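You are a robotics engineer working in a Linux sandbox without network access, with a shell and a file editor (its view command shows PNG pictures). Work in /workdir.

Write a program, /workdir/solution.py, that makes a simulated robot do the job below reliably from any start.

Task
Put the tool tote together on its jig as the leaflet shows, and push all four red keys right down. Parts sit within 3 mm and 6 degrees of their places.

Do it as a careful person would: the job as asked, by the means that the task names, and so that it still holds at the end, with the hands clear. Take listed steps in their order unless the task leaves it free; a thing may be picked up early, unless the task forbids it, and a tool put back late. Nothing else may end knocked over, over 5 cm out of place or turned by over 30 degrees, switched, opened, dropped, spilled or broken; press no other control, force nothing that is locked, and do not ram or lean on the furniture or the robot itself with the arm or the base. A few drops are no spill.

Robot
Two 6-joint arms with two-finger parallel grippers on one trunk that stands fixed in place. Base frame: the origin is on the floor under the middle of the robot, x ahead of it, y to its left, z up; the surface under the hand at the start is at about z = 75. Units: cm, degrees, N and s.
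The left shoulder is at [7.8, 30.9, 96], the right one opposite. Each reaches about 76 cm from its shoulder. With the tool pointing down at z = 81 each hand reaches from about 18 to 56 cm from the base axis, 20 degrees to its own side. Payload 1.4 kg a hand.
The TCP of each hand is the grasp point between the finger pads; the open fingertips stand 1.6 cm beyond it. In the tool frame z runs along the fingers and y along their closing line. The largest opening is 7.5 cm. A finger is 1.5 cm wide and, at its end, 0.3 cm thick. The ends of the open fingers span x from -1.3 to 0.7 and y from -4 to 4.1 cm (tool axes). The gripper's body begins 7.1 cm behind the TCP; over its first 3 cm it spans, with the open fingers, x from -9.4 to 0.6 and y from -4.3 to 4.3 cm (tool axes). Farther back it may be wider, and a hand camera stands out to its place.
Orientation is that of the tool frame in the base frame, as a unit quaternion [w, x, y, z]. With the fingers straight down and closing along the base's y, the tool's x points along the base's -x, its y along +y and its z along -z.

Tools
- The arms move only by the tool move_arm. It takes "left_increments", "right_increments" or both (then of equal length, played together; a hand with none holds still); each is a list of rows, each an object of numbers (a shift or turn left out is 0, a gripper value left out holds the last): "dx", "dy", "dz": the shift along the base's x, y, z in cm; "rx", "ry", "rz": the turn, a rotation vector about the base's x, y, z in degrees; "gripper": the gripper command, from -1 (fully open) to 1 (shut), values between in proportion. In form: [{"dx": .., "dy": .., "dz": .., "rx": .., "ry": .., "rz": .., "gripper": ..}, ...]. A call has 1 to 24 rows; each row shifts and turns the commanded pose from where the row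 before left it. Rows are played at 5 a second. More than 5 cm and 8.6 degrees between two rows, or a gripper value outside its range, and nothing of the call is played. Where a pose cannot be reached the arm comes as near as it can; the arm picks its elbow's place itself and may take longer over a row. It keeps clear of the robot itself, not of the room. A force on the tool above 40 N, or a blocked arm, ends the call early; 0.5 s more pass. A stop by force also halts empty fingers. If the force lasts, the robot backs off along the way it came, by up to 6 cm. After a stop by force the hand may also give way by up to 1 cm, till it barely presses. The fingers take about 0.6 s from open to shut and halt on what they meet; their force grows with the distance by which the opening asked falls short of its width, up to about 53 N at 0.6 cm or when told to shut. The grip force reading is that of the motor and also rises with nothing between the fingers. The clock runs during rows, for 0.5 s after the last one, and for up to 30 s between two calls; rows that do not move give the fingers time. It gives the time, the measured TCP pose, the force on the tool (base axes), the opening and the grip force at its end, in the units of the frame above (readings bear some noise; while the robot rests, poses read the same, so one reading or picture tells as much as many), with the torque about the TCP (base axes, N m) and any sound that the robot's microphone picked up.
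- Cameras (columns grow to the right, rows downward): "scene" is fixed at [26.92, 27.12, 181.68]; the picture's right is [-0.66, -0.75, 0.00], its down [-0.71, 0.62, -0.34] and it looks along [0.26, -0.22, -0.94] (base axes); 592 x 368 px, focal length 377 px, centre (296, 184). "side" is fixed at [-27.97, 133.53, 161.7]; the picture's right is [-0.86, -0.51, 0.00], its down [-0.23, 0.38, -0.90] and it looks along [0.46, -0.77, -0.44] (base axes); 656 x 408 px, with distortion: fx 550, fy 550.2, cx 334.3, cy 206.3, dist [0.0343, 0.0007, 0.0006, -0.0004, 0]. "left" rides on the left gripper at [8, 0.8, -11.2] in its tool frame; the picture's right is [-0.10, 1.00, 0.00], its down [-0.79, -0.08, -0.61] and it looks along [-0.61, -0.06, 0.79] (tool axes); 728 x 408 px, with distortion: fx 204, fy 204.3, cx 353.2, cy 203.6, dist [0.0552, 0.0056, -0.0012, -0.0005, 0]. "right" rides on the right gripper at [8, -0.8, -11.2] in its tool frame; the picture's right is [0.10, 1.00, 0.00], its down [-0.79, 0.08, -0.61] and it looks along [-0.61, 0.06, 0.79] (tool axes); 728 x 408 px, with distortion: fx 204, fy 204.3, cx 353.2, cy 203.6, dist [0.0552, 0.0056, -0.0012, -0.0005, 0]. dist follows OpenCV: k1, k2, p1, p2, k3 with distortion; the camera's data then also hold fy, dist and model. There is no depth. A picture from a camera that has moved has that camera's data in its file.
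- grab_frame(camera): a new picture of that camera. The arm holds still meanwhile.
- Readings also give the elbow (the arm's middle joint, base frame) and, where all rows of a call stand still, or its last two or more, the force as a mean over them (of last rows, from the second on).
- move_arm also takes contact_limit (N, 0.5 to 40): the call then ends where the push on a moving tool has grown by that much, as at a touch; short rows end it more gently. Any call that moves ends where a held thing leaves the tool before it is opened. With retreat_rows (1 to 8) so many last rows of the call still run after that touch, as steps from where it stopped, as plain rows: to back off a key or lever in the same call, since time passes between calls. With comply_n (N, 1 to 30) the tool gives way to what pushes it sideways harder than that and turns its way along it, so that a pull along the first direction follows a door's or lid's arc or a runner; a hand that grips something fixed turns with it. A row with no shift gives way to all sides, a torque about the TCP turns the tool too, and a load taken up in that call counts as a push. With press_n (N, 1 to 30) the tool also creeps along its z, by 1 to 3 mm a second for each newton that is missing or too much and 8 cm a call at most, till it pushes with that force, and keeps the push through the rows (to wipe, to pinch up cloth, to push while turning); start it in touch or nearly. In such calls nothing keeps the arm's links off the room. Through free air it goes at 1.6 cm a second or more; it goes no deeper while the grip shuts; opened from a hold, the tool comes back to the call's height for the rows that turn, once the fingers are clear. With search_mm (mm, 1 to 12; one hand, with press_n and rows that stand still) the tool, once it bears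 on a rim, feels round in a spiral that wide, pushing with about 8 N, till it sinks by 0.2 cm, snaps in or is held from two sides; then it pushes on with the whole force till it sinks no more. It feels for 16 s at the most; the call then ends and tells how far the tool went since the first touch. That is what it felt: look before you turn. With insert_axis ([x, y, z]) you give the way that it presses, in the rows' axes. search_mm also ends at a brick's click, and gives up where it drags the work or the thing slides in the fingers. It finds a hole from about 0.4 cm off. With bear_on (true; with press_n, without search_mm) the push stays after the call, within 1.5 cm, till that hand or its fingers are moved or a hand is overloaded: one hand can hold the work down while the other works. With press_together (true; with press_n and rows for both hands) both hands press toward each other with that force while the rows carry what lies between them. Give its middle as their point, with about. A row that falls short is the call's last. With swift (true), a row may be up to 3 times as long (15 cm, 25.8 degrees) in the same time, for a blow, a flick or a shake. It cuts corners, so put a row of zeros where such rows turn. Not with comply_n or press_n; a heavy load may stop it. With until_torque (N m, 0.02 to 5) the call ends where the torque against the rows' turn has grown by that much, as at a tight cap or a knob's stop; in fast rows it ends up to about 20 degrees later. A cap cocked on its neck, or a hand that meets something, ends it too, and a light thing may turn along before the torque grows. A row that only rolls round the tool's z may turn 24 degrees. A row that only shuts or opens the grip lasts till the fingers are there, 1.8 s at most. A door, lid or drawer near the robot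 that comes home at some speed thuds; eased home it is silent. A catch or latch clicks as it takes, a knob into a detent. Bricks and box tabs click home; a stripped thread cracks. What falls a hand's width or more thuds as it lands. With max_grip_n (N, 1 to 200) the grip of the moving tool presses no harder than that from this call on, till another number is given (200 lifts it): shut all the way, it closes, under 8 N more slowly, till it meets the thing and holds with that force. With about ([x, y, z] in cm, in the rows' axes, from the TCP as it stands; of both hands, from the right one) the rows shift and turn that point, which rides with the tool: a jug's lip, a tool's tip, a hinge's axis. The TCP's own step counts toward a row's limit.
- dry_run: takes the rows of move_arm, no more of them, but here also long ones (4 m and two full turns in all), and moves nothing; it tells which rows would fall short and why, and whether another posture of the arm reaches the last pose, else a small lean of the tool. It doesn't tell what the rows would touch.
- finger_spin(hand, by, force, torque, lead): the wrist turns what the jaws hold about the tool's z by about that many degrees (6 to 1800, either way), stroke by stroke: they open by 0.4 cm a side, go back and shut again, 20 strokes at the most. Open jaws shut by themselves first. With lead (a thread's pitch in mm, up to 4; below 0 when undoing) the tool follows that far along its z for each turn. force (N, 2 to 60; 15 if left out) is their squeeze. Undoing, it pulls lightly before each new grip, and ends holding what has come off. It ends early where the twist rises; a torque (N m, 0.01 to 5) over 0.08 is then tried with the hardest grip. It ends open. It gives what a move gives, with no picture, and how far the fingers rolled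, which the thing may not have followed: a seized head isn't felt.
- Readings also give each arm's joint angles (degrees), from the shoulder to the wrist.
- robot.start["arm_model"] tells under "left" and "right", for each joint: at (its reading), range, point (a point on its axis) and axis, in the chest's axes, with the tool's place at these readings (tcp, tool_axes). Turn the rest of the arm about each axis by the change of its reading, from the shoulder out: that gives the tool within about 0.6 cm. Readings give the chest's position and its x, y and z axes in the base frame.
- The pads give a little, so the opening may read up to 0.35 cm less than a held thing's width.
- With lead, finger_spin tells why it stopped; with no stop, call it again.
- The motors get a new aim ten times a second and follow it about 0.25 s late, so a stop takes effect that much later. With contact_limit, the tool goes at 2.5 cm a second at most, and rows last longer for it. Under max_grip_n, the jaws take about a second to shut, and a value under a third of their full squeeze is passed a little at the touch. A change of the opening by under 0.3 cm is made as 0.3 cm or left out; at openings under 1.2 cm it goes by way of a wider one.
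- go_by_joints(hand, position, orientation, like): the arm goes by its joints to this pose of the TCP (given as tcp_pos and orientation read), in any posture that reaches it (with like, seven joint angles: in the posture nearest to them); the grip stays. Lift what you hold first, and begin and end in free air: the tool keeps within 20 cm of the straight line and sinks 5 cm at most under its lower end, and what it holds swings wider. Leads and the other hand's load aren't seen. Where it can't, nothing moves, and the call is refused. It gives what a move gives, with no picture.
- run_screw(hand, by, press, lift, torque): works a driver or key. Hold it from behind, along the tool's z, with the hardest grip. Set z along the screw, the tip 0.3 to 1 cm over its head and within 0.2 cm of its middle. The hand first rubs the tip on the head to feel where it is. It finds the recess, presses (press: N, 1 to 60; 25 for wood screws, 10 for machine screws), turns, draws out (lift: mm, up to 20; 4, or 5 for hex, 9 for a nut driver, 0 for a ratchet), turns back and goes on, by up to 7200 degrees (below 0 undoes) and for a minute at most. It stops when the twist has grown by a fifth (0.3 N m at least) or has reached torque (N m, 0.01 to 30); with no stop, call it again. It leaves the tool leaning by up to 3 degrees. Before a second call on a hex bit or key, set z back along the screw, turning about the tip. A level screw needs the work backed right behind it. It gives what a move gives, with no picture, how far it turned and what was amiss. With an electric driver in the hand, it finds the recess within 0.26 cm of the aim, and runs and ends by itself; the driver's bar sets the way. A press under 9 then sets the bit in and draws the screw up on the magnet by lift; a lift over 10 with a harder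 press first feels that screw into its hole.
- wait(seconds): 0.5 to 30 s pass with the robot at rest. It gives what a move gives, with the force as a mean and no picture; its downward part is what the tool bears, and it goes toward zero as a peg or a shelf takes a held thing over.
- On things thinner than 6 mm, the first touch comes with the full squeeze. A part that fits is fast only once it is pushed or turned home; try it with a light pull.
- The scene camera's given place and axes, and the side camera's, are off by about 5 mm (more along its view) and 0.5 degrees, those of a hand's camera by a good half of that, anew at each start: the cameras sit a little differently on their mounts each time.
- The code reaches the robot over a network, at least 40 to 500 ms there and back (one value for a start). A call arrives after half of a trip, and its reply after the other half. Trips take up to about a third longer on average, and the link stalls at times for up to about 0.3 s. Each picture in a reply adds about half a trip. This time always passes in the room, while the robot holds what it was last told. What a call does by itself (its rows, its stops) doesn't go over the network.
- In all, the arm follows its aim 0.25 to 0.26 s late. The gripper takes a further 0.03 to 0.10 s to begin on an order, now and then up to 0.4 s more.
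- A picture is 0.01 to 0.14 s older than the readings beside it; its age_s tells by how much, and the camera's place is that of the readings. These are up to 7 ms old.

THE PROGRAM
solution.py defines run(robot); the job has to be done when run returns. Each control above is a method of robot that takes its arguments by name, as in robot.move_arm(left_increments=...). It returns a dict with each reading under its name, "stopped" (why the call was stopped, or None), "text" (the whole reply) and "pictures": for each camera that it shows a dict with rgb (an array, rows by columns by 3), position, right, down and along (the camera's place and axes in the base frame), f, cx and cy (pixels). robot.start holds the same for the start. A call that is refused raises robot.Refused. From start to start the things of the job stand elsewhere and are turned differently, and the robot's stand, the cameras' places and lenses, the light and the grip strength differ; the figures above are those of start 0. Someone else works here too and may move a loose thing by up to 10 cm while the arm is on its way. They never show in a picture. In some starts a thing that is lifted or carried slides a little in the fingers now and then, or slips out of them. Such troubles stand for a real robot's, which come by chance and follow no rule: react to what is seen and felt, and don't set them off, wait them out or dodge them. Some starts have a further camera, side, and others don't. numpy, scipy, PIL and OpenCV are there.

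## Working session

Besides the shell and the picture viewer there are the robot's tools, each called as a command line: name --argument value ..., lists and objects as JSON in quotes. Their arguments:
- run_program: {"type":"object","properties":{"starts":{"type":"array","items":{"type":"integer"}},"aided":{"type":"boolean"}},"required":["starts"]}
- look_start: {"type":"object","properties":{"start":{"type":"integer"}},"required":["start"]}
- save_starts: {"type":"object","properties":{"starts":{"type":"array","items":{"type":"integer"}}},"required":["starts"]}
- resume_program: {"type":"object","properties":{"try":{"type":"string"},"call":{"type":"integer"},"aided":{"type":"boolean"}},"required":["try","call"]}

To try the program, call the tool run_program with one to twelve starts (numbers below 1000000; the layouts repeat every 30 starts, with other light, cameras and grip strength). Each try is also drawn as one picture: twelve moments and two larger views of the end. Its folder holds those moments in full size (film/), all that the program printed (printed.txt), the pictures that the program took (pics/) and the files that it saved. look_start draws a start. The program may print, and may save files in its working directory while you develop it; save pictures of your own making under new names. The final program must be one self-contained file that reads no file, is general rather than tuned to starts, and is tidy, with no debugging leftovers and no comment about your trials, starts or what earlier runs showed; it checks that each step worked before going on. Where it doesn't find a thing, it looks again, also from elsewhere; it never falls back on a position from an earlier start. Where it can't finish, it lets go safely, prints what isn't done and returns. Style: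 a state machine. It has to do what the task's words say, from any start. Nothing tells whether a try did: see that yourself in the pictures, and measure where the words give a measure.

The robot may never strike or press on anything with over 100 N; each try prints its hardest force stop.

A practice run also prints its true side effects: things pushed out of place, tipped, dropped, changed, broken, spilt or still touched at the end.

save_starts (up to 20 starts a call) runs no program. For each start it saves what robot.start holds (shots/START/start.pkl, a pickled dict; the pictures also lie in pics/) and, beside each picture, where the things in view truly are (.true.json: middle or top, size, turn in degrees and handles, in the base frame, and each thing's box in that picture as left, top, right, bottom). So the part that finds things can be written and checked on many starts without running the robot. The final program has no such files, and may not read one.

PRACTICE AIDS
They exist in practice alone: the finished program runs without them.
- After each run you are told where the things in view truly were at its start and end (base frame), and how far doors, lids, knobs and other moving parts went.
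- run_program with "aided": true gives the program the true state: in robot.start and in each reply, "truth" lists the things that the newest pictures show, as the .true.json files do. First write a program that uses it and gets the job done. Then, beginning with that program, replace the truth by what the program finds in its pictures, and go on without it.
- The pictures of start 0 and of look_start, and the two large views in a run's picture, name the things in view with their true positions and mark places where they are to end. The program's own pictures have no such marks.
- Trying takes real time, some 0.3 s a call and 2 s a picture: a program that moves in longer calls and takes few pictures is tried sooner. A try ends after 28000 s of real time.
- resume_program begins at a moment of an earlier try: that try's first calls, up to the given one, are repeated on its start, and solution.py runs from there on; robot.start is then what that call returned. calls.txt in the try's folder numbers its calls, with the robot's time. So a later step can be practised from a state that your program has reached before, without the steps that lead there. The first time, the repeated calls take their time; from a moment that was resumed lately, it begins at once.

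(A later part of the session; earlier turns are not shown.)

```bash
cd /workdir && cat src/40* src/45*
```

```text
# ---------------------------------------------------------------- one arm

OPEN = 7.5
JOINT_AXES = "zyyyxz"
FRICTION_LAG = np.array([0.12, 0.22, 0.22, 0.2, 0.2, 0.2]) * DEG
STIFFNESS = np.array([80, 80, 80, 10, 10, 10]) * 100.0
LIMIT_MARGIN = 4 * DEG
LEAST_BEND = 15 * DEG


class Setback(Exception):
    """A step did not go as planned."""


def eased(count):
    shares = np.arange(1, count + 1) / count
    return shares * shares * (3 - 2 * shares)


def rows_for(frames, pace):
    """Rows needed for a path, at about so many cm (and twice as many degrees) a row."""
    steps = np.array([apart(b, a) for a, b in zip(frames, frames[1:])])
    effort = np.maximum(np.linalg.norm(steps[:, :3], axis=1), np.linalg.norm(steps[:, 3:], axis=1) / DEG / 2)
    return int(effort.max() * len(steps) / pace) + 1


class Arm:
    """Kinematics, the errors of the readings as far as they are known, and motion."""

    # Base, fingers and camera mount; then per joint its offset, sag, play and passing error.
    DOUBT = np.r_[spread((1.5, 1.5, 0.8), 1.2), spread(0.3, 1.5), spread(0.3, 0.35),
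                  np.repeat((1.0, 0.6, 0.08, 0.1), 6) * DEG]

    def __init__(self, robot, name, base, first):
        self.robot, self.name, self.base = robot, name, base
        self.block = np.arange(first, first + len(self.DOUBT))
        self.sign = 1 if name == "left" else -1
        self.held, self.width = None, 0.0
        self.fingers, self.errors = np.eye(4), np.zeros((4, 6))
        self.side, self.bias = np.zeros(6), np.zeros(6)
        self.travelled, self.tint = 0.0, np.zeros(2)
        self.measure_links(robot.start)
        self.take(robot.start)
        self.aim = self.angles.copy()
        self.lens = Lens(robot.start["pictures"][name])
        self.mount = inverse(self.reading) @ self.lens.pose

    def read_pose(self, reply):
        turn = Rotation.from_quat(reply[self.name + "_orientation"], scalar_first=True)
        return pose(turn.as_matrix(), reply[self.name + "_tcp_pos"])

    def measure_links(self, start):
        model, used = start["arm_model"][self.name], [0, 1, 3, 4, 5, 6]
        points = np.array(model["point"])[used] + start["chest position"]
        axes, tool = np.array(model["axis"])[used], self.read_pose(start)
        along = np.linalg.lstsq(np.c_[axes[4], -axes[5]], points[5] - points[4], rcond=None)[0]
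        wrist = points[5] + along[1] * axes[5]
        self.wrist = carry(inverse(tool), wrist[None])[0]
        lengths = np.linalg.norm(np.diff([*points[1:4], wrist], axis=0), axis=1)
        self.links = np.array([points[0], (np.hypot(*(points[1] - points[0])[:2]), 0, (points[1] - points[0])[2]),
                               *np.outer(lengths, Z), (0, 0, 0)])
        angles = self.solve(tool)
        senses = np.sign((self.joint_lines(angles)[1] * axes).sum(1))
        room = (np.array(model["range"])[used] - np.array(model["at"])[used, None]) * DEG
        self.lowest, self.highest = np.sort(angles[:, None] + senses[:, None] * room).T
        self.lowest, self.highest = self.lowest + LIMIT_MARGIN, self.highest - LIMIT_MARGIN
        self.lowest[2] = LEAST_BEND

    def chain(self, angles):
        frames = [np.eye(4)]
        for k, (link, axis) in enumerate(zip(self.links, JOINT_AXES)):
            frames.append(frames[-1] @ shift(link) @ spin(axis, angles[..., k]))
        return np.stack(frames[1:], -3)

    def flange(self, angles):
        return self.chain(angles)[..., 5, :, :] @ shift(-self.wrist)

    def joint_lines(self, angles):
        frames = self.chain(angles)
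        axes = [frames[..., k, :3, "xyz".index(axis)] for k, axis in enumerate(JOINT_AXES)]
        return frames[..., :3, 3], np.stack(axes, -2)

    def solve(self, tool):
        """Joint angles for tool poses in the base frame; out of reach the elbow is straight."""
        turn = tool[..., :3, :3]
        wrist = tool[..., :3, 3] + turn @ self.wrist - self.links[0]
        upper, fore, hand = self.links[2:5, 2]
        swing = np.arctan2(wrist[..., 1], wrist[..., 0])
        turn = spin("z", -swing)[..., :3, :3] @ turn
        pitch = np.pi - np.arctan2(turn[..., 0, 2], -turn[..., 2, 2])
        rest = spin("y", -pitch)[..., :3, :3] @ turn
        out = np.hypot(wrist[..., 0], wrist[..., 1]) - hand * np.sin(pitch) - self.links[1, 0]
        up = wrist[..., 2] - hand * np.cos(pitch) - self.links[1, 2]
        bend = np.arccos(np.clip((out ** 2 + up ** 2 - upper ** 2 - fore ** 2) / (2 * upper * fore), -1, 1))
        lift = np.arctan2(out, up) - np.arctan2(fore * np.sin(bend), upper + fore * np.cos(bend))
        return np.stack([swing, lift, bend, pitch - lift - bend, np.arctan2(-rest[..., 1, 2], rest[..., 2, 2]),
                         np.arctan2(-rest[..., 0, 1], rest[..., 0, 0])], -1)

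    def error_terms(self, angles, side):
        """What each kind of joint error is multiplied by in this posture."""
        points, axes = self.joint_lines(angles)
        masses = np.concatenate([points[..., 2:5, :], carry(self.flange(angles), np.array([[-3, 0, -9]]))], -2)
        weights = np.array([1.0, 0.9, 0.5, 0.8]) * (np.arange(6)[:, None] < np.array([2, 3, 4, 6]))
        levers = (weights[..., None] * (masses[..., None, :, :] - points[..., None, :])).sum(-2)
        load = (np.cross(Z, levers) * axes).sum(-1) / (1, 50, 50, 10, 10, 10)
        return np.stack(np.broadcast_arrays(1.0, load, -side, 1.0), -2)

    def error(self, angles, side):
        return (self.error_terms(angles, side) * self.errors).sum(-2)

    def place(self, angles):
        """Where the fingers truly are at these readings."""
        return self.base @ self.flange(angles + self.error(angles, self.side)) @ self.fingers

    def angles_for(self, tool):
        true = self.solve(inverse(self.base) @ tool @ inverse(self.fingers))
        return true - self.error(true - self.error(true, self.side), self.side)

    def room(self, angles):
        """How far the tightest joint stays inside its limits, in degrees."""
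        return np.minimum(angles - self.lowest, self.highest - angles).min(-1) / DEG

    def refresh(self):
        self.pose = self.place(self.angles)

    @property
    def camera(self):
        return self.pose @ self.mount

    def link(self, size, camera=False):
        """How the fingers, or the camera, move with each of the unknowns."""
        points, axes = self.joint_lines(self.angles + self.error(self.angles, self.side))
        joints = adjoint(self.base) @ np.c_[np.cross(points, axes), axes].T
        out = np.zeros((6, size))
        out[:, self.block] = np.hstack([np.eye(6), adjoint(self.pose), adjoint(self.camera) * camera,
                                        *(joints * term for term in self.error_terms(self.angles, self.side))])
        return out

    def correct(self, step):
        step = step[self.block].reshape(-1, 6)
        self.base = twist(step[0]) @ self.base
        self.fingers, self.mount = self.fingers @ twist(step[1]), self.mount @ twist(step[2])
        self.errors = self.errors + step[3:]
        self.refresh()

    def take(self, reply):
        self.reading = self.read_pose(reply)
        self.angles = self.solve(self.reading)
        self.opening = reply[self.name + "_width"]
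        self.force = np.array(reply[self.name + "_force"])
        self.refresh()

    def play(self, rows):
        """Returns why not all the rows were played, if so."""
        for first in range(0, len(rows), 24):
            reply = self.robot.move_arm(**{self.name + "_increments": rows[first:first + 24]})
            self.take(reply)
            if reply["stopped"] or "out of reach" in reply["text"]:
                self.aim = self.angles.copy()
                return reply["stopped"] or "out of reach"
        return None

    def give(self, angles, force, spot):
        """How far the soft joints give when the hand exerts a force at a spot in the tool's frame."""
        points, axes = self.joint_lines(angles)
        levers = carry(self.flange(angles), np.array([spot])) - points
        return np.cross(axes, levers) @ (force @ self.base[:3, :3]) / STIFFNESS

    def rows(self, aims, most=(4.8, 8.4)):
        """The rows that take the command through joint angles, none longer than so many cm and degrees."""
        frames, rows = self.flange(np.vstack([self.aim, aims])), []
        for start, end in zip(frames, frames[1:]):
            step = apart(end, start) / spread(1, 1)
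            count = int((np.linalg.norm(step.reshape(2, 3), axis=1) / most).max()) + 1
            rows += [dict(zip(("dx", "dy", "dz", "rx", "ry", "rz"), (step / count).tolist())) for _ in range(count)]
        return rows

    def follow(self, path, touching=False, opening=None, lead=0.0):
        """Runs through joint angles, one a row, making up for the friction and play of the joints."""
        sides, side = [], self.side
        for step in np.diff([self.angles, *path], axis=0):
            side = np.clip(side + step / (0.12 * DEG), -1, 1)
            sides.append(side)
        if self.held:
            middle = carry(self.held.local, self.held.shape.outline).mean(0)
            lead = lead + self.give(path, KINDS[self.held.name].weight * Z, middle)
        aims = path + lead + self.bias + FRICTION_LAG * sides + self.errors[2] * (sides - self.side)
        rows = self.rows(aims)
        if opening is not None:
            rows[0]["gripper"] = 1 - 2 * opening / OPEN
        self.travelled += np.abs(aims[-1] - self.aim).max()
        self.aim, self.side = aims[-1], side
        reason = self.play(rows)
        if reason and (self.held or "left the tool" not in reason):
            raise Setback(f"the {self.name} arm was stopped: {reason}")
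        if reason:
            self.follow(path[np.abs(path - self.angles).sum(1).argmin():], touching, opening)
        elif not touching:
            lag = (aims - lead)[-1] - self.angles - FRICTION_LAG * self.side
            self.bias = self.bias + 0.6 * np.clip(lag - self.bias, -DEG, DEG)

    def sweep(self, path, pace=2.6, opening=None):
        """Runs smoothly along evenly spaced joint angles."""
        steps = eased(rows_for(self.flange(path), pace)) * (len(path) - 1)
        self.follow(np.transpose([np.interp(steps, range(len(path)), joint) for joint in path.T]), opening=opening)

    def slide(self, goal, pace=1.2, touching=False):
        """Moves the fingers along a straight line."""
        count = rows_for([self.pose, goal], pace)
        path = self.angles_for(between(self.pose, goal, eased(count)))
        if self.room(path[-1]) < -3:
            raise Setback(f"the {self.name} arm cannot reach that far")
        self.follow(path, touching)

    def miss(self, goal, spot=(0, 0, 0)):
        """How far a spot in the tool's frame is from where the goal would put it, and the turn left."""
        return apart(goal @ shift(spot), self.pose @ shift(spot))

    def settle(self, goal, shifts, turns=0.6, spot=(0, 0, 0), tries=5):
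        """Corrects the pose until it is within the tolerances; returns whether it is."""
        for _ in range(tries):
            if (np.abs(self.miss(goal, spot)) < spread(shifts, turns)).all():
                return True
            self.slide(goal)
        return (np.abs(self.miss(goal, spot)) < spread(shifts, turns)).all()

    def parked(self):
        return np.array([45 * self.sign, 0, 78, 92, 0, 25 * self.sign]) * DEG

    def grip(self, opening):
        self.play([{"gripper": 1 - 2 * opening / OPEN}])


# ---------------------------------------------------------------- what the leaflet asks for

CONTACT = shift(0.15, 0, 1.0)
SAME, HALF_TURN, QUARTER_TURN = np.eye(4), spin("z", np.pi), spin("z", np.pi / 2)
OVERTURN = spin("x", np.pi)


def centre_of(part):
    return part.pose @ shift((part.shape.low + part.shape.high) / 2)


def hold_at(spot, heading, lean, roll=0):
    """The tool whose pads meet at a spot."""
    return tool_at(spot, heading, lean, roll) @ inverse(CONTACT)


def lying(height, axis="x", angle=0):
    return shift(0, 0, height) @ spin(axis, angle * DEG)


def holds_from_above(rest, spots, headings, leans=(0, 15, 30), skews=((0, 0),)):
    """Holds on a part that lies on the board, with the fingertips just clear of the board.

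    A skew turns the fingers off the part's axes: about the vertical, and to the side."""
    return tuple(inverse(rest) @ shift(*spot, 0.2 + 0.6 * (np.cos(lean * DEG) + abs(np.sin(lean * DEG))) + 0.022 * abs(tilt))
                 @ spin("z", (heading + turn) * DEG) @ spin("x", tilt * DEG) @ hold_at((0, 0, 0), 0, lean)
                 for turn, tilt in skews for spot in spots for lean in leans for heading in headings)


def gripped_axis(hold):
    return np.abs(hold[:3, 1]).argmax()


def squared(hold):
    """The hold once the pads have centred and squared the part between them."""
    pads, axis = hold @ CONTACT, gripped_axis(hold)
    turn = Rotation.align_vectors(np.eye(3)[axis] * np.sign(pads[axis, 1]), pads[:3, 1])[0].as_matrix()
    return pose(turn @ pads[:3, :3], pads[:3, 3] * (np.arange(3) != axis)) @ inverse(CONTACT)


class Kind(NamedTuple):
    """Weight, the turns that leave such a part the same, the ways in which it can lie on the board
    with the likeliest first, and holds that serve to move it about."""
    weight: float
    turns: tuple
    rests: tuple
    lifts: tuple = ()


KEY_FLAT, KEY_ON_EDGE = lying(0.7, "x", 90), lying(1.1, "y", 90)
ANY_LEAN, TURNED = (0, 15, 30, 45, -12), ((0, 0), (20, 0), (-20, 0))
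SKEWED = TURNED + tuple(itertools.product((0, 20, -20), (14, -14)))
KINDS = dict(
    end=Kind(1.2, (SAME,), (lying(0.7, "x", 90), lying(0.7, "x", -90), SAME)),
    side=Kind(0.5, (SAME,), (lying(0.5, "x", 90), lying(0.5, "x", -90), SAME)),
    divider=Kind(0.2, (SAME, HALF_TURN), (lying(0.4, "x", 90), SAME)),
    handle=Kind(0.6, (SAME, HALF_TURN, OVERTURN, OVERTURN @ HALF_TURN), (lying(0.8), lying(1.1, "x", 90)),
                holds_from_above(lying(0.8), [(0, 0), (-4, 0), (-8, 0)], (0, 180))
                + holds_from_above(lying(0.4, "x", 90), [(0, 0), (-4, 0)], (0, 180))),
    key=Kind(0.05, (SAME, HALF_TURN), (KEY_FLAT, KEY_ON_EDGE),
             holds_from_above(KEY_FLAT, [(0, -1.3)], (90, -90), ANY_LEAN)
             + holds_from_above(lying(0.4, "y", 90), [(1.3, 0)], (0, 180), ANY_LEAN)
             + holds_from_above(KEY_FLAT, [(0, 0)], (0, 180), ANY_LEAN, TURNED)
             + holds_from_above(KEY_ON_EDGE, [(0, 0)], (90, -90), ANY_LEAN)
             + holds_from_above(KEY_FLAT, [(0, -2.1), (0, 1.2)], (90, -90), ANY_LEAN, SKEWED)))

HANDLE_END_HOLDS = [inverse(QUARTER_TURN) @ hold_at((0, 13.8, 0.1), -90, lean) for lean in (35, 28, 42, 20, 13)]


class Fit(NamedTuple):
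    """How far short of its place a part is once its hosts guide it, how far it can then be off its line,
    and how loosely it sits in the end."""
    entry: float
    play: float
    slack: np.ndarray


FITS = dict(end=Fit(4.2, 0.7, spread((0.05, 0.15, 0.01), (0.4, 0.1, 1.0))),
            key=Fit(1.8, 0.6, spread((0.04, 0.08, 0.3), (1.5, 0.5, 1.0))),
            side=Fit(7.3, 0.38, spread((0.06, 0.1, 0.12), (0.5, 0.8, 0.3))),
            divider=Fit(4.2, 0.45, spread((0.08, 0.08, 0.12), (0.8, 0.5, 0.8))),
            handle=Fit(24.5, 1.0, spread((0.06, 0.2, 0.04), (0.2, 1.0, 0.3))))


class Slot:
    """The place of one part in the tote: which hand fits it, by what way and with which holds,
    and the spots of the parts already there that take it."""

    def __init__(self, label, kind, sign, goal, way, tools, hosts):
        self.label, self.kind, self.sign, self.nominal, self.hosts = label, kind, sign, goal, hosts
        self.offsets = np.array(way, float)
        self.holds = [inverse(goal) @ tool for tool in tools]
        self.part, self.setbacks, self.relays = None, 0, 0

    @property
    def goal(self):
        """Where the part belongs, given where its hosts truly are."""
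        spots = np.array([spot for _, spot in self.hosts], float)
        moves = np.array([carry(host.part.pose @ inverse(host.nominal), spot[None])[0] - spot
                          for (host, _), spot in zip(self.hosts, spots)])
        span = spots[-1] - spots[0]
        turn = np.cross(span, moves[-1] - moves[0]) / (span @ span + 1e-9)
        step = np.r_[moves.mean(0) * (1, 1, self.kind in ("key", "handle")), turn * (self.kind == "handle", 0, 1)]
        return shift(spots.mean(0)) @ twist(step) @ shift(-spots.mean(0)) @ self.nominal

    @property
    def way(self):
        return shift(self.offsets) @ self.goal

    @property
    def inward(self):
        return -np.sign(self.offsets[-2]) * np.eye(3)[np.abs(self.offsets[-2]).argmax()]

    def short_by(self, part):
        """How far a part still has to slide in."""
        return (self.goal - part.pose)[:3, 3] @ self.inward

    def astray(self, part):
        """Above 1 if a part is farther off the line into its place than it could be in there."""
        offset = apart(self.goal, part.pose)
        return max(np.abs(offset[:3] * (self.inward == 0)).max() / FITS[self.kind].play, np.linalg.norm(offset[3:]) / (12 * DEG))

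    def is_near(self, part):
        return self.astray(part) < 4 and -1 < self.short_by(part) < FITS[self.kind].entry + 5

    def has_taken(self, part):
        return self.astray(part) < 1 and -1 < self.short_by(part) < FITS[self.kind].entry + 0.25

    def is_met(self):
        """Whether the part sits in its place."""
        offset = apart(self.goal @ inverse(self.part.pose) @ centre_of(self.part), centre_of(self.part))
        return offset[:3] @ self.inward < 0.22 and np.linalg.norm(offset[:3]) < 0.6 and np.linalg.norm(offset[3:]) < 6 * DEG


def leaflet():
    """The slots in the order of the leaflet; sign is 1 for the left hand and -1 for the right."""
    names = {1: "left", -1: "right"}
    bottom = Slot("bottom", "bottom", 1, SAME, [], [], [])

    def end(s):
        return Slot(f"{names[s]} end", "end", s, shift(0, s * END_Y, 0) @ (SAME if s > 0 else HALF_TURN),
                    [(0, 5.6 * s, 2.4), (0, 5.4 * s, 0), (0, 0, 0)],
                    [hold_at((-0.8, s * END_Y, 9), 0, lean) for lean in (35, 45, 25)], [(bottom, (0, 14 * s, 3))])

    def key(s, host, level):
        return Slot(f"{names[s]} key of the {host.label}", "key", s, shift(0, s * KEY_Y, level - KEY_NECK),
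                    [(0, 0.4 * s, 4.2), (0, 0, 0)],
                    [hold_at((0, s * (KEY_Y + 0.3), level + 1.3), -90 * s, lean, 180) for lean in (45, 40, 50)],
                    [(host, (0, s * KEY_Y, level))])

    def side(name, s, y, leans):
        return Slot(f"{name} side", "side", -1, shift(s * SIDE_X, 0, FLOOR) @ spin("z", -s * np.pi / 2),
                    [(0, 0, 9.2), (0, 0, 4), (0, 0, 0)], [hold_at((s * SIDE_X, y, FLOOR + 3.7), 90, lean) for lean in leans],
                    [(host, (s * SIDE_X, 10.5 * host.sign, 10)) for host in ends])

    def divider(s):
        return Slot(f"{names[s]} divider", "divider", 1, shift(0, s * DIVIDER_Y, FLOOR), [(0, 0, 6), (0, 0, 0)],
                    [hold_at((x, s * DIVIDER_Y, FLOOR + z), 0, lean)
                     for x, z, lean in ((0, 3.6, 40), (0, 3.6, 48), (-1.2, 3.9, 55), (-2, 4.0, 55))],
                    [(host, (0.98 * host.nominal[0, 3], s * DIVIDER_Y, 8.8)) for host in sides])

    ends = [end(1), end(-1)]
    sides = [side("far", 1, 0, (60, 58)), side("near", -1, -1, (32, 40, 50))]
    handle = Slot("handle", "handle", 1, shift(0, 0, HANDLE_Z) @ QUARTER_TURN, [(0, 28.6, 0), (0, 12, 0)],
                  [hold_at((0, 1.2, HANDLE_Z + 0.2), -90, lean) for lean in (30, 22, 38)],
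                  [(host, (0, END_Y * host.sign, HANDLE_Z)) for host in ends])
    return [bottom, *ends, key(1, bottom, FLOOR), key(-1, bottom, FLOOR), *sides, divider(-1), divider(1),
            handle, key(1, handle, HANDLE_Z + 0.8), key(-1, handle, HANDLE_Z + 0.8)]
```

```bash
cd /workdir && cat src/50* src/55*
```

```text
# ---------------------------------------------------------------- what is known about the scene

# Pixels by which a whole straight edge may seem to lie off its place.
LINE_ERROR = 0.3
# Below this share of agreeing edges a picture is not believed.
POOR_FIT = 0.3


def climb(score, start, doubt, rounds=5, count=240):
    """The best-scoring pose near the start, by drawing ever narrower samples."""
    random, middle = np.random.default_rng(0), np.zeros(6)
    for _ in range(rounds):
        trials = random.multivariate_normal(middle, doubt, count)
        best = trials[np.argsort(-score(start @ twist(trials)))[:count // 12]]
        middle, doubt = best.mean(0), 0.8 * np.cov(best.T) + 0.1 * doubt
    return start @ twist(middle)


def tone_agreement(view, points, tones, cameras):
    """Correlation of the points' own tones with the picture, for each pose of the camera."""
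    seen = sample(view.tone, view.project(points, cameras)) * TONE_WEIGHTS
    seen, tones = seen - seen.mean(-2, keepdims=True), (tones - tones.mean(0)) * TONE_WEIGHTS
    return (seen * tones).sum((-1, -2)) / (np.linalg.norm(seen, axis=(-1, -2)) * np.linalg.norm(tones) + 1e-9)


class Body:
    """A thing with a pose: fixed, lying loose, or riding in the hand that holds it."""

    def __init__(self, name, shape, place=None):
        self.name, self.shape, self.known = name, shape, place is not None
        self.local = place if self.known else np.eye(4)
        self.holder = self.block = self.slot = None

    @property
    def pose(self):
        return self.holder.pose @ self.local if self.holder else self.local

    @property
    def solid(self):
        return self.shape, self.pose


class World:
    """The bodies and the arms, with one covariance over all that is unknown about them."""

    def __init__(self, fixed, parts):
        self.fixed, self.parts, self.arms = fixed, parts, []
        self.finger, self.palm, self.wrist, self.limb = finger_shape(), palm_shape(), wrist_shape(), limb_shape()
        self.table = Shape([box(-23, 19, -50, 50, -3, -BOARD_THICKNESS)], "pine", 50)
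        for k, part in enumerate(parts):
            part.block = np.arange(6 * k, 6 * k + 6)
        self.cov = np.diag(np.r_[np.tile(spread(0.01, 0.05), len(parts)), Arm.DOUBT, Arm.DOUBT] ** 2)

    @property
    def bodies(self):
        return self.fixed + [part for part in self.parts if part.known]

    def find_jig(self, view):
        """The pose of the robot's base frame from a fixed camera, and how well the jig matches there."""
        solids = [body.solid for body in self.bodies] + [(self.table, np.eye(4))]
        above = np.array(list(itertools.product(np.arange(-22.3, 19, 1.5), np.arange(-49.3, 50, 1.5), [30])))
        reach, which, _ = cast(solids, above, np.tile(-Z, (len(above), 1)))
        points, tones = above - np.outer(reach, Z), np.array([TONES[shape.material] for shape, _ in solids])[which]

        def score(jigs):
            return np.concatenate([tone_agreement(view, points, tones, inverse(batch) @ view.pose)
                                   for batch in np.array_split(jigs, len(jigs) // 200 + 1)])

        guesses = np.array([shift(x, y, TABLE_HEIGHT + BOARD_THICKNESS) @ spin("z", angle * DEG) for x, y, angle
                            in itertools.product(range(34, 70, 3), range(-27, 28, 3), range(-24, 25, 8))])
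        jig = climb(score, guesses[score(guesses).argmax()], np.diag(spread((2, 2, 0), (0, 0, 4)) ** 2))
        return inverse(jig), score(jig[None])[0]

    def link(self, body):
        out = body.holder.link(len(self.cov)) if body.holder else np.zeros((6, len(self.cov)))
        if body.block is not None:
            out[:, body.block] = adjoint(body.pose)
        return out

    def loosen(self, parts, sigmas, frame=None):
        """Allows for an unseen motion of the parts, all as one, in the axes of a frame."""
        frame = shift(parts[0].pose[:3, 3]) if frame is None else frame
        effect = np.zeros((len(self.cov), 6))
        for part in parts:
            effect[part.block] = adjoint(inverse(part.pose) @ frame) * sigmas
        self.cov = self.cov + effect @ effect.T

    def assume(self, part, place, sigmas, frame=None, holder=None):
        """Forgets what was known of a part and starts from a new guess."""
        part.holder, part.known = holder, True
        part.local = inverse(holder.pose) @ place if holder else place
        self.cov = self.cov.copy()
        self.cov[part.block], self.cov[:, part.block] = 0, 0
        self.loosen([part], sigmas, frame)

    def relabel(self, part, turn):
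        """Describes a part by a turn that leaves it the same."""
        change = np.eye(len(self.cov))
        change[np.ix_(part.block, part.block)] = adjoint(inverse(turn))
        part.local, self.cov = part.local @ turn, change @ self.cov @ change.T

    def doubt(self, part):
        """Standard deviations of a part's pose, in its own axes."""
        link = adjoint(inverse(part.pose)) @ self.link(part)
        return np.sqrt(np.diag(link @ self.cov @ link.T))

    def age(self, arm):
        """An arm's passing errors change as it moves."""
        keep = np.exp(-arm.travelled / (15 * DEG)) * 0.9 if arm.travelled else 1
        block, arm.travelled = arm.block[-6:], 0.0
        scale = np.ones(len(self.cov))
        scale[block] = keep
        self.cov = self.cov * scale * scale[:, None]
        self.cov[block, block] += (1 - keep ** 2) * (0.15 * DEG) ** 2
        arm.errors = arm.errors * np.array([1, 1, 1, keep])[:, None]
        arm.refresh()

    def save(self):
        return self.cov, [dict(vars(thing)) for thing in self.parts + self.arms]

    def restore(self, saved):
        self.cov = saved[0]
        for thing, state in zip(self.parts + self.arms, saved[1]):
            vars(thing).update(state)

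    def correct(self, step):
        for arm in self.arms:
            arm.correct(step)
        for part in self.parts:
            part.local = part.local @ twist(step[part.block])

    def hand_solids(self, arm, tool=None, opening=None):
        tool, half = arm.pose if tool is None else tool, shift(0, (opening or arm.opening) / 2, 0)
        return [(self.finger, tool @ half), (self.finger, tool @ np.diag([1, -1, 1, 1]) @ half), (self.palm, tool)]

    def other(self, arm):
        return self.arms[arm is self.arms[0]]

    def arm_solids(self, arm, tool=None):
        """The whole of an arm, roughly, as it stands in the way of the other one."""
        tool = arm.pose if tool is None else tool
        limbs = arm.base @ arm.chain(arm.angles_for(tool))[1:3]
        return self.hand_solids(arm, tool) + [(self.wrist, tool)] + [(self.limb, limb) for limb in limbs]

    def solids(self, arm):
        return [body.solid for body in self.bodies] + self.hand_solids(arm) + self.arm_solids(self.other(arm))

    def absorb(self, arm, view, fingers=False):
        """Moves the estimate until the model's edges lie on the picture's, and notes the share that do."""
        bodies, size = self.bodies, len(self.cov)
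        camera = arm.link(size, camera=True)
        links = np.array([self.link(body) for body in bodies] + [arm.link(size)] * 2) - camera
        doubts = links @ self.cov @ links.transpose(0, 2, 1)
        moved, view.pose = np.zeros(size), arm.camera
        blind = view.blind_spot(self.hand_solids(arm)[2 * fingers:])
        blind = np.maximum(blind, np.minimum(view.blind_spot(self.arm_solids(self.other(arm))[:2]), 1))
        for scale in (8, 4, 2, 1.2, 0.7):
            solids = self.solids(arm)
            which, index, points, pixels, normals = view.edges(solids, range(len(bodies) + 2 * fingers))
            local = np.array([solids[i][0].points[k] for i, k in zip(which, index)])
            lines = np.unique([(i, solids[i][0].lines[k]) for i, k in zip(which, index)], axis=0, return_inverse=True)[1]
            gradient = view.gradient(points, normals)
            slopes = np.c_[gradient, np.cross(points, gradient)]
            doubt = np.sqrt(np.einsum("ni,nij,nj->n", slopes, doubts[which], slopes))
            if scale > 1.2 and (doubt > scale / 2).sum() < 10:
                continue
            width = np.clip(1.5 * doubt, min(scale, 1), scale)
            offsets, strengths, plain = view.find_edges(solids, pixels, normals, int(3 * scale + 1), blind)
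            trust = np.minimum(strengths / 0.35, 1) * np.sqrt(strengths / (strengths[:, :1] + 1e-6))
            for _ in range(4):
                frames = np.array([frame for _, frame in self.solids(arm)])[which]
                now = view.project(carry(frames, local[:, None])[:, 0])
                gaps = offsets - ((now - pixels) * normals).sum(1)[:, None]
                weights = trust / (1 + (gaps / width[:, None]) ** 2) ** 2
                pick = np.arange(len(gaps)), weights.argmax(1)
                gap, weight = gaps[pick], weights[pick] / (1.5 * width) ** 2
                weight /= 1 + LINE_ERROR ** 2 * np.bincount(lines, weight)[lines]
                information, pull = np.zeros((size, size)), np.zeros(size)
                for i in np.unique(which):
                    own = which == i
                    weighted = slopes[own].T * weight[own]
                    information += links[i].T @ (weighted @ slopes[own]) @ links[i]
                    pull += links[i].T @ (weighted @ gap[own])
                system = np.eye(size) + self.cov @ information
                step = np.linalg.solve(system, self.cov @ pull - moved)
                self.correct(step)
                moved, view.pose = moved + step, arm.camera
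        self.cov = np.linalg.solve(system, self.cov)
        self.cov = (self.cov + self.cov.T) / 2
        agrees = (np.abs(gap) < 1) & (strengths[pick] > 0.1)
        votes = plain * np.minimum(6 / np.bincount(lines)[lines], 1)
        view.fit = agrees[plain].mean()
        view.shares = {body: np.average(agrees, weights=votes * (which == i))
                       for i, body in enumerate(bodies) if votes[which == i].sum() > 8}

    def align(self, arm, view):
        """Brings a camera that is far off near enough for its edges to be matched."""
        view.pose = arm.camera
        solids = self.solids(arm) + [(self.table, np.eye(4))]
        rays = view.rays(view.grid(9).reshape(-1, 2))
        reach, which, _ = cast(solids, view.pose[:3, 3], rays)
        tones = np.array([TONES[shape.material] for shape, _ in solids])[which]
        use = (which >= 0) & (tones[:, 2] > TONES["black"][2])
        points = view.pose[:3, 3] + rays[use] * reach[use, None]
        link = adjoint(inverse(view.pose)) @ arm.link(len(self.cov), camera=True)
        doubt = link @ self.cov @ link.T
        found = climb(lambda cameras: tone_agreement(view, points, tones[use], cameras), view.pose,
                      doubt + np.diag(spread(0.3, 1) ** 2), rounds=7)
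        step = apart(inverse(view.pose) @ found, np.eye(4))
        self.correct(self.cov @ link.T @ np.linalg.solve(doubt, step))

    def look(self, arm, fingers=False):
        """Takes a picture with the arm's camera and learns from it."""
        self.age(arm)
        view = View(arm.robot.grab_frame(camera=arm.name)["pictures"][arm.name])
        before = self.save()
        if fingers:
            self.align(arm, view)
        self.absorb(arm, view, fingers)
        if view.fit < POOR_FIT and not fingers:
            self.restore(before)
            self.cov = self.cov + np.diag(np.isin(np.arange(len(self.cov)), arm.block[-6:]) * DEG ** 2)
            self.align(arm, view)
            self.absorb(arm, view)
        if view.fit < POOR_FIT:
            self.restore(before)
            view.pose, view.shares = arm.camera, {}
        self.balance(arm, view)
        return view

    def recapture(self, arm, view, part, sigmas, frame):
        """Where a part's edges agree badly, tries whether it has moved by more than was allowed for."""
        before, shares = self.save(), view.shares
        if shares.get(part, 1) > 0.65:
            return False
        pixels = view.project(carry(part.pose, part.shape.outline))
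        self.loosen([part], sigmas, frame)
        self.absorb(arm, view)
        moves = np.linalg.norm(view.project(carry(part.pose, part.shape.outline)) - pixels, axis=1)
        if view.shares.get(part, 0) > max(shares[part] + 0.17, 0.45) and moves.max() > 1.5:
            return True
        self.restore(before)
        view.pose, view.shares = arm.camera, shares
        return False

    def balance(self, arm, view):
        """Takes the camera's colour cast from the blue of the board."""
        pixels = view.grid(16).reshape(-1, 2)
        on_board = cast(self.solids(arm), view.pose[:3, 3], view.rays(pixels))[1] == 0
        if on_board.sum() > 60:
            arm.tint = np.median(sample(view.tone, pixels[on_board]), axis=0)[:2] - TONES["blue"][:2]
        view.tint = arm.tint

    def presence(self, arm, view, part):
        """The share of the part's pixels that have its colour, or None if too little of it shows."""
        outline = view.project(carry(part.pose, part.shape.outline))
        low, high = np.clip([outline.min(0), outline.max(0)], 3, view.size - 4)
        pixels = np.stack(np.meshgrid(*np.linspace(low, high, 45).T), -1).reshape(-1, 2)
        which = cast(self.solids(arm), view.pose[:3, 3], view.rays(pixels))[1].reshape(45, 45)
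        inner = cv2.erode((which == self.bodies.index(part)).astype(np.uint8), np.ones((3, 3))).ravel() > 0
        if inner.mean() * np.prod(high - low) < 40:
            return None
        return sample(view.looks_like(part.shape.material).astype(np.float32), pixels[inner]).mean()

    def gaps(self, points, ignore=(), enough=3.0, more=()):
        """The gap from each point to the bodies that no hand holds, and to further solids."""
        flat = points.reshape(-1, 3)
        gaps = np.full(len(flat), float(enough))
        for shape, frame in [body.solid for body in self.bodies if not body.holder and body not in ignore] + [*more]:
            hull = carry(frame, np.array(list(itertools.product(*zip(shape.low, shape.high)))))
            near = np.flatnonzero(flat[:, 2] < hull[:, 2].max() + enough)
            near = near[((flat[near] > hull.min(0) - enough) & (flat[near] < hull.max(0) + enough)).all(1)]
            if len(near):
                gaps[near] = np.minimum(gaps[near], shape.distance(carry(inverse(frame), flat[near])))
        return gaps.reshape(points.shape[:-1])


def unrest(frame, shape):
    """How far a part may be from a guess that has it lying level, in its own axes: more so at the board's rim."""
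    points = carry(frame, shape.outline)
    overhangs = (np.abs(points[:, :2] - BOARD_MIDDLE) > BOARD_REACH).any()
    upward, lengthwise = frame[2, :3] ** 2, np.eye(3)[(shape.high - shape.low).argmax()]
    tilts = np.where(lengthwise, 15, 5) if overhangs else 1
    return spread(1.5 * (1 - upward) + (0.3 if overhangs else 0.05) * upward, tilts * (1 - upward) + 8 * upward)


class Finder:
    """Looks in one picture for a part whose place is not known, by its colour and its silhouette."""

    def __init__(self, world, arm, view, part):
        self.world, self.view, self.shape, self.name = world, view, part.shape, part.name
        self.eye, self.solids = view.pose[:3, 3], world.solids(arm)
        self.alike = view.looks_like(part.shape.material).astype(np.uint8)
        self.explained = view.blind_spot([solid for solid in self.solids if solid[0].material == self.shape.material]) > 0
        self.explained |= view.blind_spot(world.hand_solids(arm)) > 1
        self.probes = part.shape.outline[::len(part.shape.outline) // 70 + 1]
        self.depth = self.off_colour = None

    def on_level(self, rays, height):
        return self.eye + rays * ((height - self.eye[2]) / np.minimum(rays[:, 2:], -1e-3))

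    def patches(self, near):
        """Pixels of each unexplained patch of the right colour over the work area, the likeliest first."""
        mask = cv2.morphologyEx(self.alike * ~self.explained, cv2.MORPH_OPEN, np.ones((3, 3)))
        labels, found = cv2.connectedComponents(mask)[1], []
        for label in np.flatnonzero(np.bincount(labels.ravel())[1:] > 30) + 1:
            pixels = np.argwhere(labels == label)[:, ::-1].astype(float)
            spots = self.on_level(self.view.rays(pixels), 1.0)
            rim = (-0.5, -0.5) if self.shape.material == "pine" else (4, 12)
            inside = (np.abs(spots[:, :2] - BOARD_MIDDLE) < BOARD_REACH + rim).all(1)
            inside &= np.linalg.norm(spots - self.eye, axis=1) < 45
            distance = 0 if near is None else np.linalg.norm(spots[:, :2] - near[:2], axis=1).min()
            if inside.sum() > 30 and distance < 2:
                found.append((inside.sum() / (0.3 + distance), pixels[inside]))
        return [pixels for _, pixels in sorted(found, key=lambda entry: -entry[0])[:4]]

    def score(self, rays, frames):
        """The share of the rays that each pose covers, less what it puts where the part cannot be."""
        origins = np.repeat(carry(inverse(frames), self.eye[None]), len(rays), axis=1)
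        directions = rays @ frames[:, :3, :3]
        covered = np.isfinite(self.shape.cast(origins.reshape(-1, 3), directions.reshape(-1, 3))[0])
        points = carry(frames, self.probes)
        pixels = self.view.project(points)
        shows = sample(self.depth, pixels / 4) > np.linalg.norm(points - self.eye, axis=-1) - 0.4
        wrong = np.where(shows & self.view.contains(pixels), sample(self.off_colour, pixels), 0.1)
        sunk = np.minimum(-self.world.gaps(points, enough=0), 0.5)
        return covered.reshape(len(frames), -1).mean(1) - 2 * wrong.mean(1) - 4 * sunk.mean(1)

    def overlaps(self, patch, frames):
        """What each pose's silhouette shares with the patch, over what the two cover together."""
        extent = np.vstack([patch, self.view.project(carry(frames, self.probes)).reshape(-1, 2)])
        low, high = np.clip([extent.min(0) - 2, extent.max(0) + 2], 0, self.view.size - 1).astype(int)
        stride = int(np.sqrt(np.prod(high - low) / 8000)) + 1
        pixels = np.mgrid[low[0]:high[0] + 1:stride, low[1]:high[1] + 1:stride].reshape(2, -1).T
        pixels = pixels[~self.explained[pixels[:, 1], pixels[:, 0]]]
        rays, alike = self.view.rays(pixels.astype(float)), self.alike[pixels[:, 1], pixels[:, 0]] > 0
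        own = alike & (cKDTree(patch).query(pixels, distance_upper_bound=2)[0] < 2)
        depth = cast(self.solids, self.eye, rays)[0]
        hits = np.array([cast([(self.shape, frame)], self.eye, rays)[0] < depth + 0.2 for frame in frames])
        return (hits & alike).sum(1) / np.maximum((hits | own).sum(1), 1)

    def stretch(self, patch, start, sigmas):
        """Adjusts a pose until its silhouette reaches as far as the patch does, in every direction."""
        def flatten(points):
            local = carry(inverse(self.view.pose), points)
            return local[:, :2] / np.maximum(local[:, 2:], 1e-3) * self.view.focal

        def misfit(step):
            beyond = (flatten(carry(start @ twist(step * sigmas), points)) @ directions).max(0) - reach.max(0) - 0.5
            return np.r_[np.where(cut_off, np.minimum(beyond, 0), beyond), step]

        points, flat = np.vstack(self.shape.corners), flatten(self.eye + self.view.rays(patch))
        angles = np.arange(24) * 15 * DEG
        directions = np.linalg.inv(np.linalg.cholesky(np.cov(flat.T) + np.eye(2))).T @ [np.cos(angles), np.sin(angles)]
        directions /= np.linalg.norm(directions, axis=0)
        reach = flat @ directions
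        tips = patch[reach.argmax(0)]
        cut_off = ~self.view.contains(tips, 3) | (sample(self.depth, tips / 4) < np.linalg.norm(start[:3, 3] - self.eye) - 4)
        return start @ twist(least_squares(misfit, np.zeros(6), loss="soft_l1", max_nfev=25).x * sigmas)

    def guesses(self, patch):
        """Poses that could account for a patch, each with a bonus for being likely."""
        middle = (self.shape.low + self.shape.high) / 2
        size = np.linalg.norm(self.shape.high - middle)
        headings = spin("z", np.linspace(0, 2 * np.pi, int(9 * size), endpoint=False))
        all_rays = self.view.rays(patch)
        rays = all_rays[::len(patch) // 160 + 1]
        sigmas = spread((0.3, 0.3, 0.01), (0.1, 0.1, 20 / size))
        for k, rest in enumerate(KINDS[self.name].rests):
            spots = self.on_level(all_rays, carry(rest, middle[None])[0, 2])
            spots = spots[np.unique(np.floor(spots[:, :2] / (0.4 + size / 25)), axis=0, return_index=True)[1]]
            centred = pose(rest[:3, :3]) @ shift(-middle)
            frames = (shift(spots[::len(spots) // 70 + 1])[:, None] @ headings).reshape(-1, 4, 4)
            scores = np.concatenate([self.score(rays[::3], batch @ centred)
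                                     for batch in np.array_split(frames, len(frames) // 1500 + 1)])
            first = frames[scores.argmax()]
            second = frames[(scores - (frames[:, :3, 0] @ first[:3, 0] > 0.7)).argmax()]
            for start in (first, second):
                found = climb(lambda trials: self.score(rays, trials @ centred), start, np.diag(sigmas ** 2), 3, 120)
                yield found @ centred, 0.03 * (k == 0)
                yield self.stretch(patch, found @ centred, unrest(found @ centred, self.shape)), 0.03 * (k == 0)
        if self.name == "key":
            yield from ((shift(RACK[0], RACK[1] + y, 3 - KEY_NECK), 0.05) for y in POCKETS)

    def candidates(self, near=None):
        """Up to three different poses that fit the likeliest patch, each with its merit."""
        for patch in self.patches(near):
            if self.depth is None:
                grid = self.view.grid(4)
                depth = cast(self.solids, self.eye, self.view.rays(grid.reshape(-1, 2)))[0].reshape(grid.shape[:2])
                self.depth = cv2.erode(np.minimum(depth, 999).astype(np.float32), np.ones((2, 2)))
                self.off_colour = np.clip(cv2.distanceTransform(1 - self.alike, cv2.DIST_L2, 3) / 3 - 0.25, 0, 1)
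            frames, bonuses = map(np.array, zip(*self.guesses(patch)))
            merits, found = self.overlaps(patch, frames) + bonuses, []
            for k in np.argsort(-merits):
                alike = [frames[k] @ turn for turn in KINDS[self.name].turns]
                if merits[k] > max(0.35, merits.max() - 0.15) and all(
                        np.abs(apart(frame, other) / spread(0.6, 15)).max() > 1 for frame in alike for other, _ in found):
                    found.append((frames[k], merits[k]))
            if found:
                return found[:3]
        return []
```

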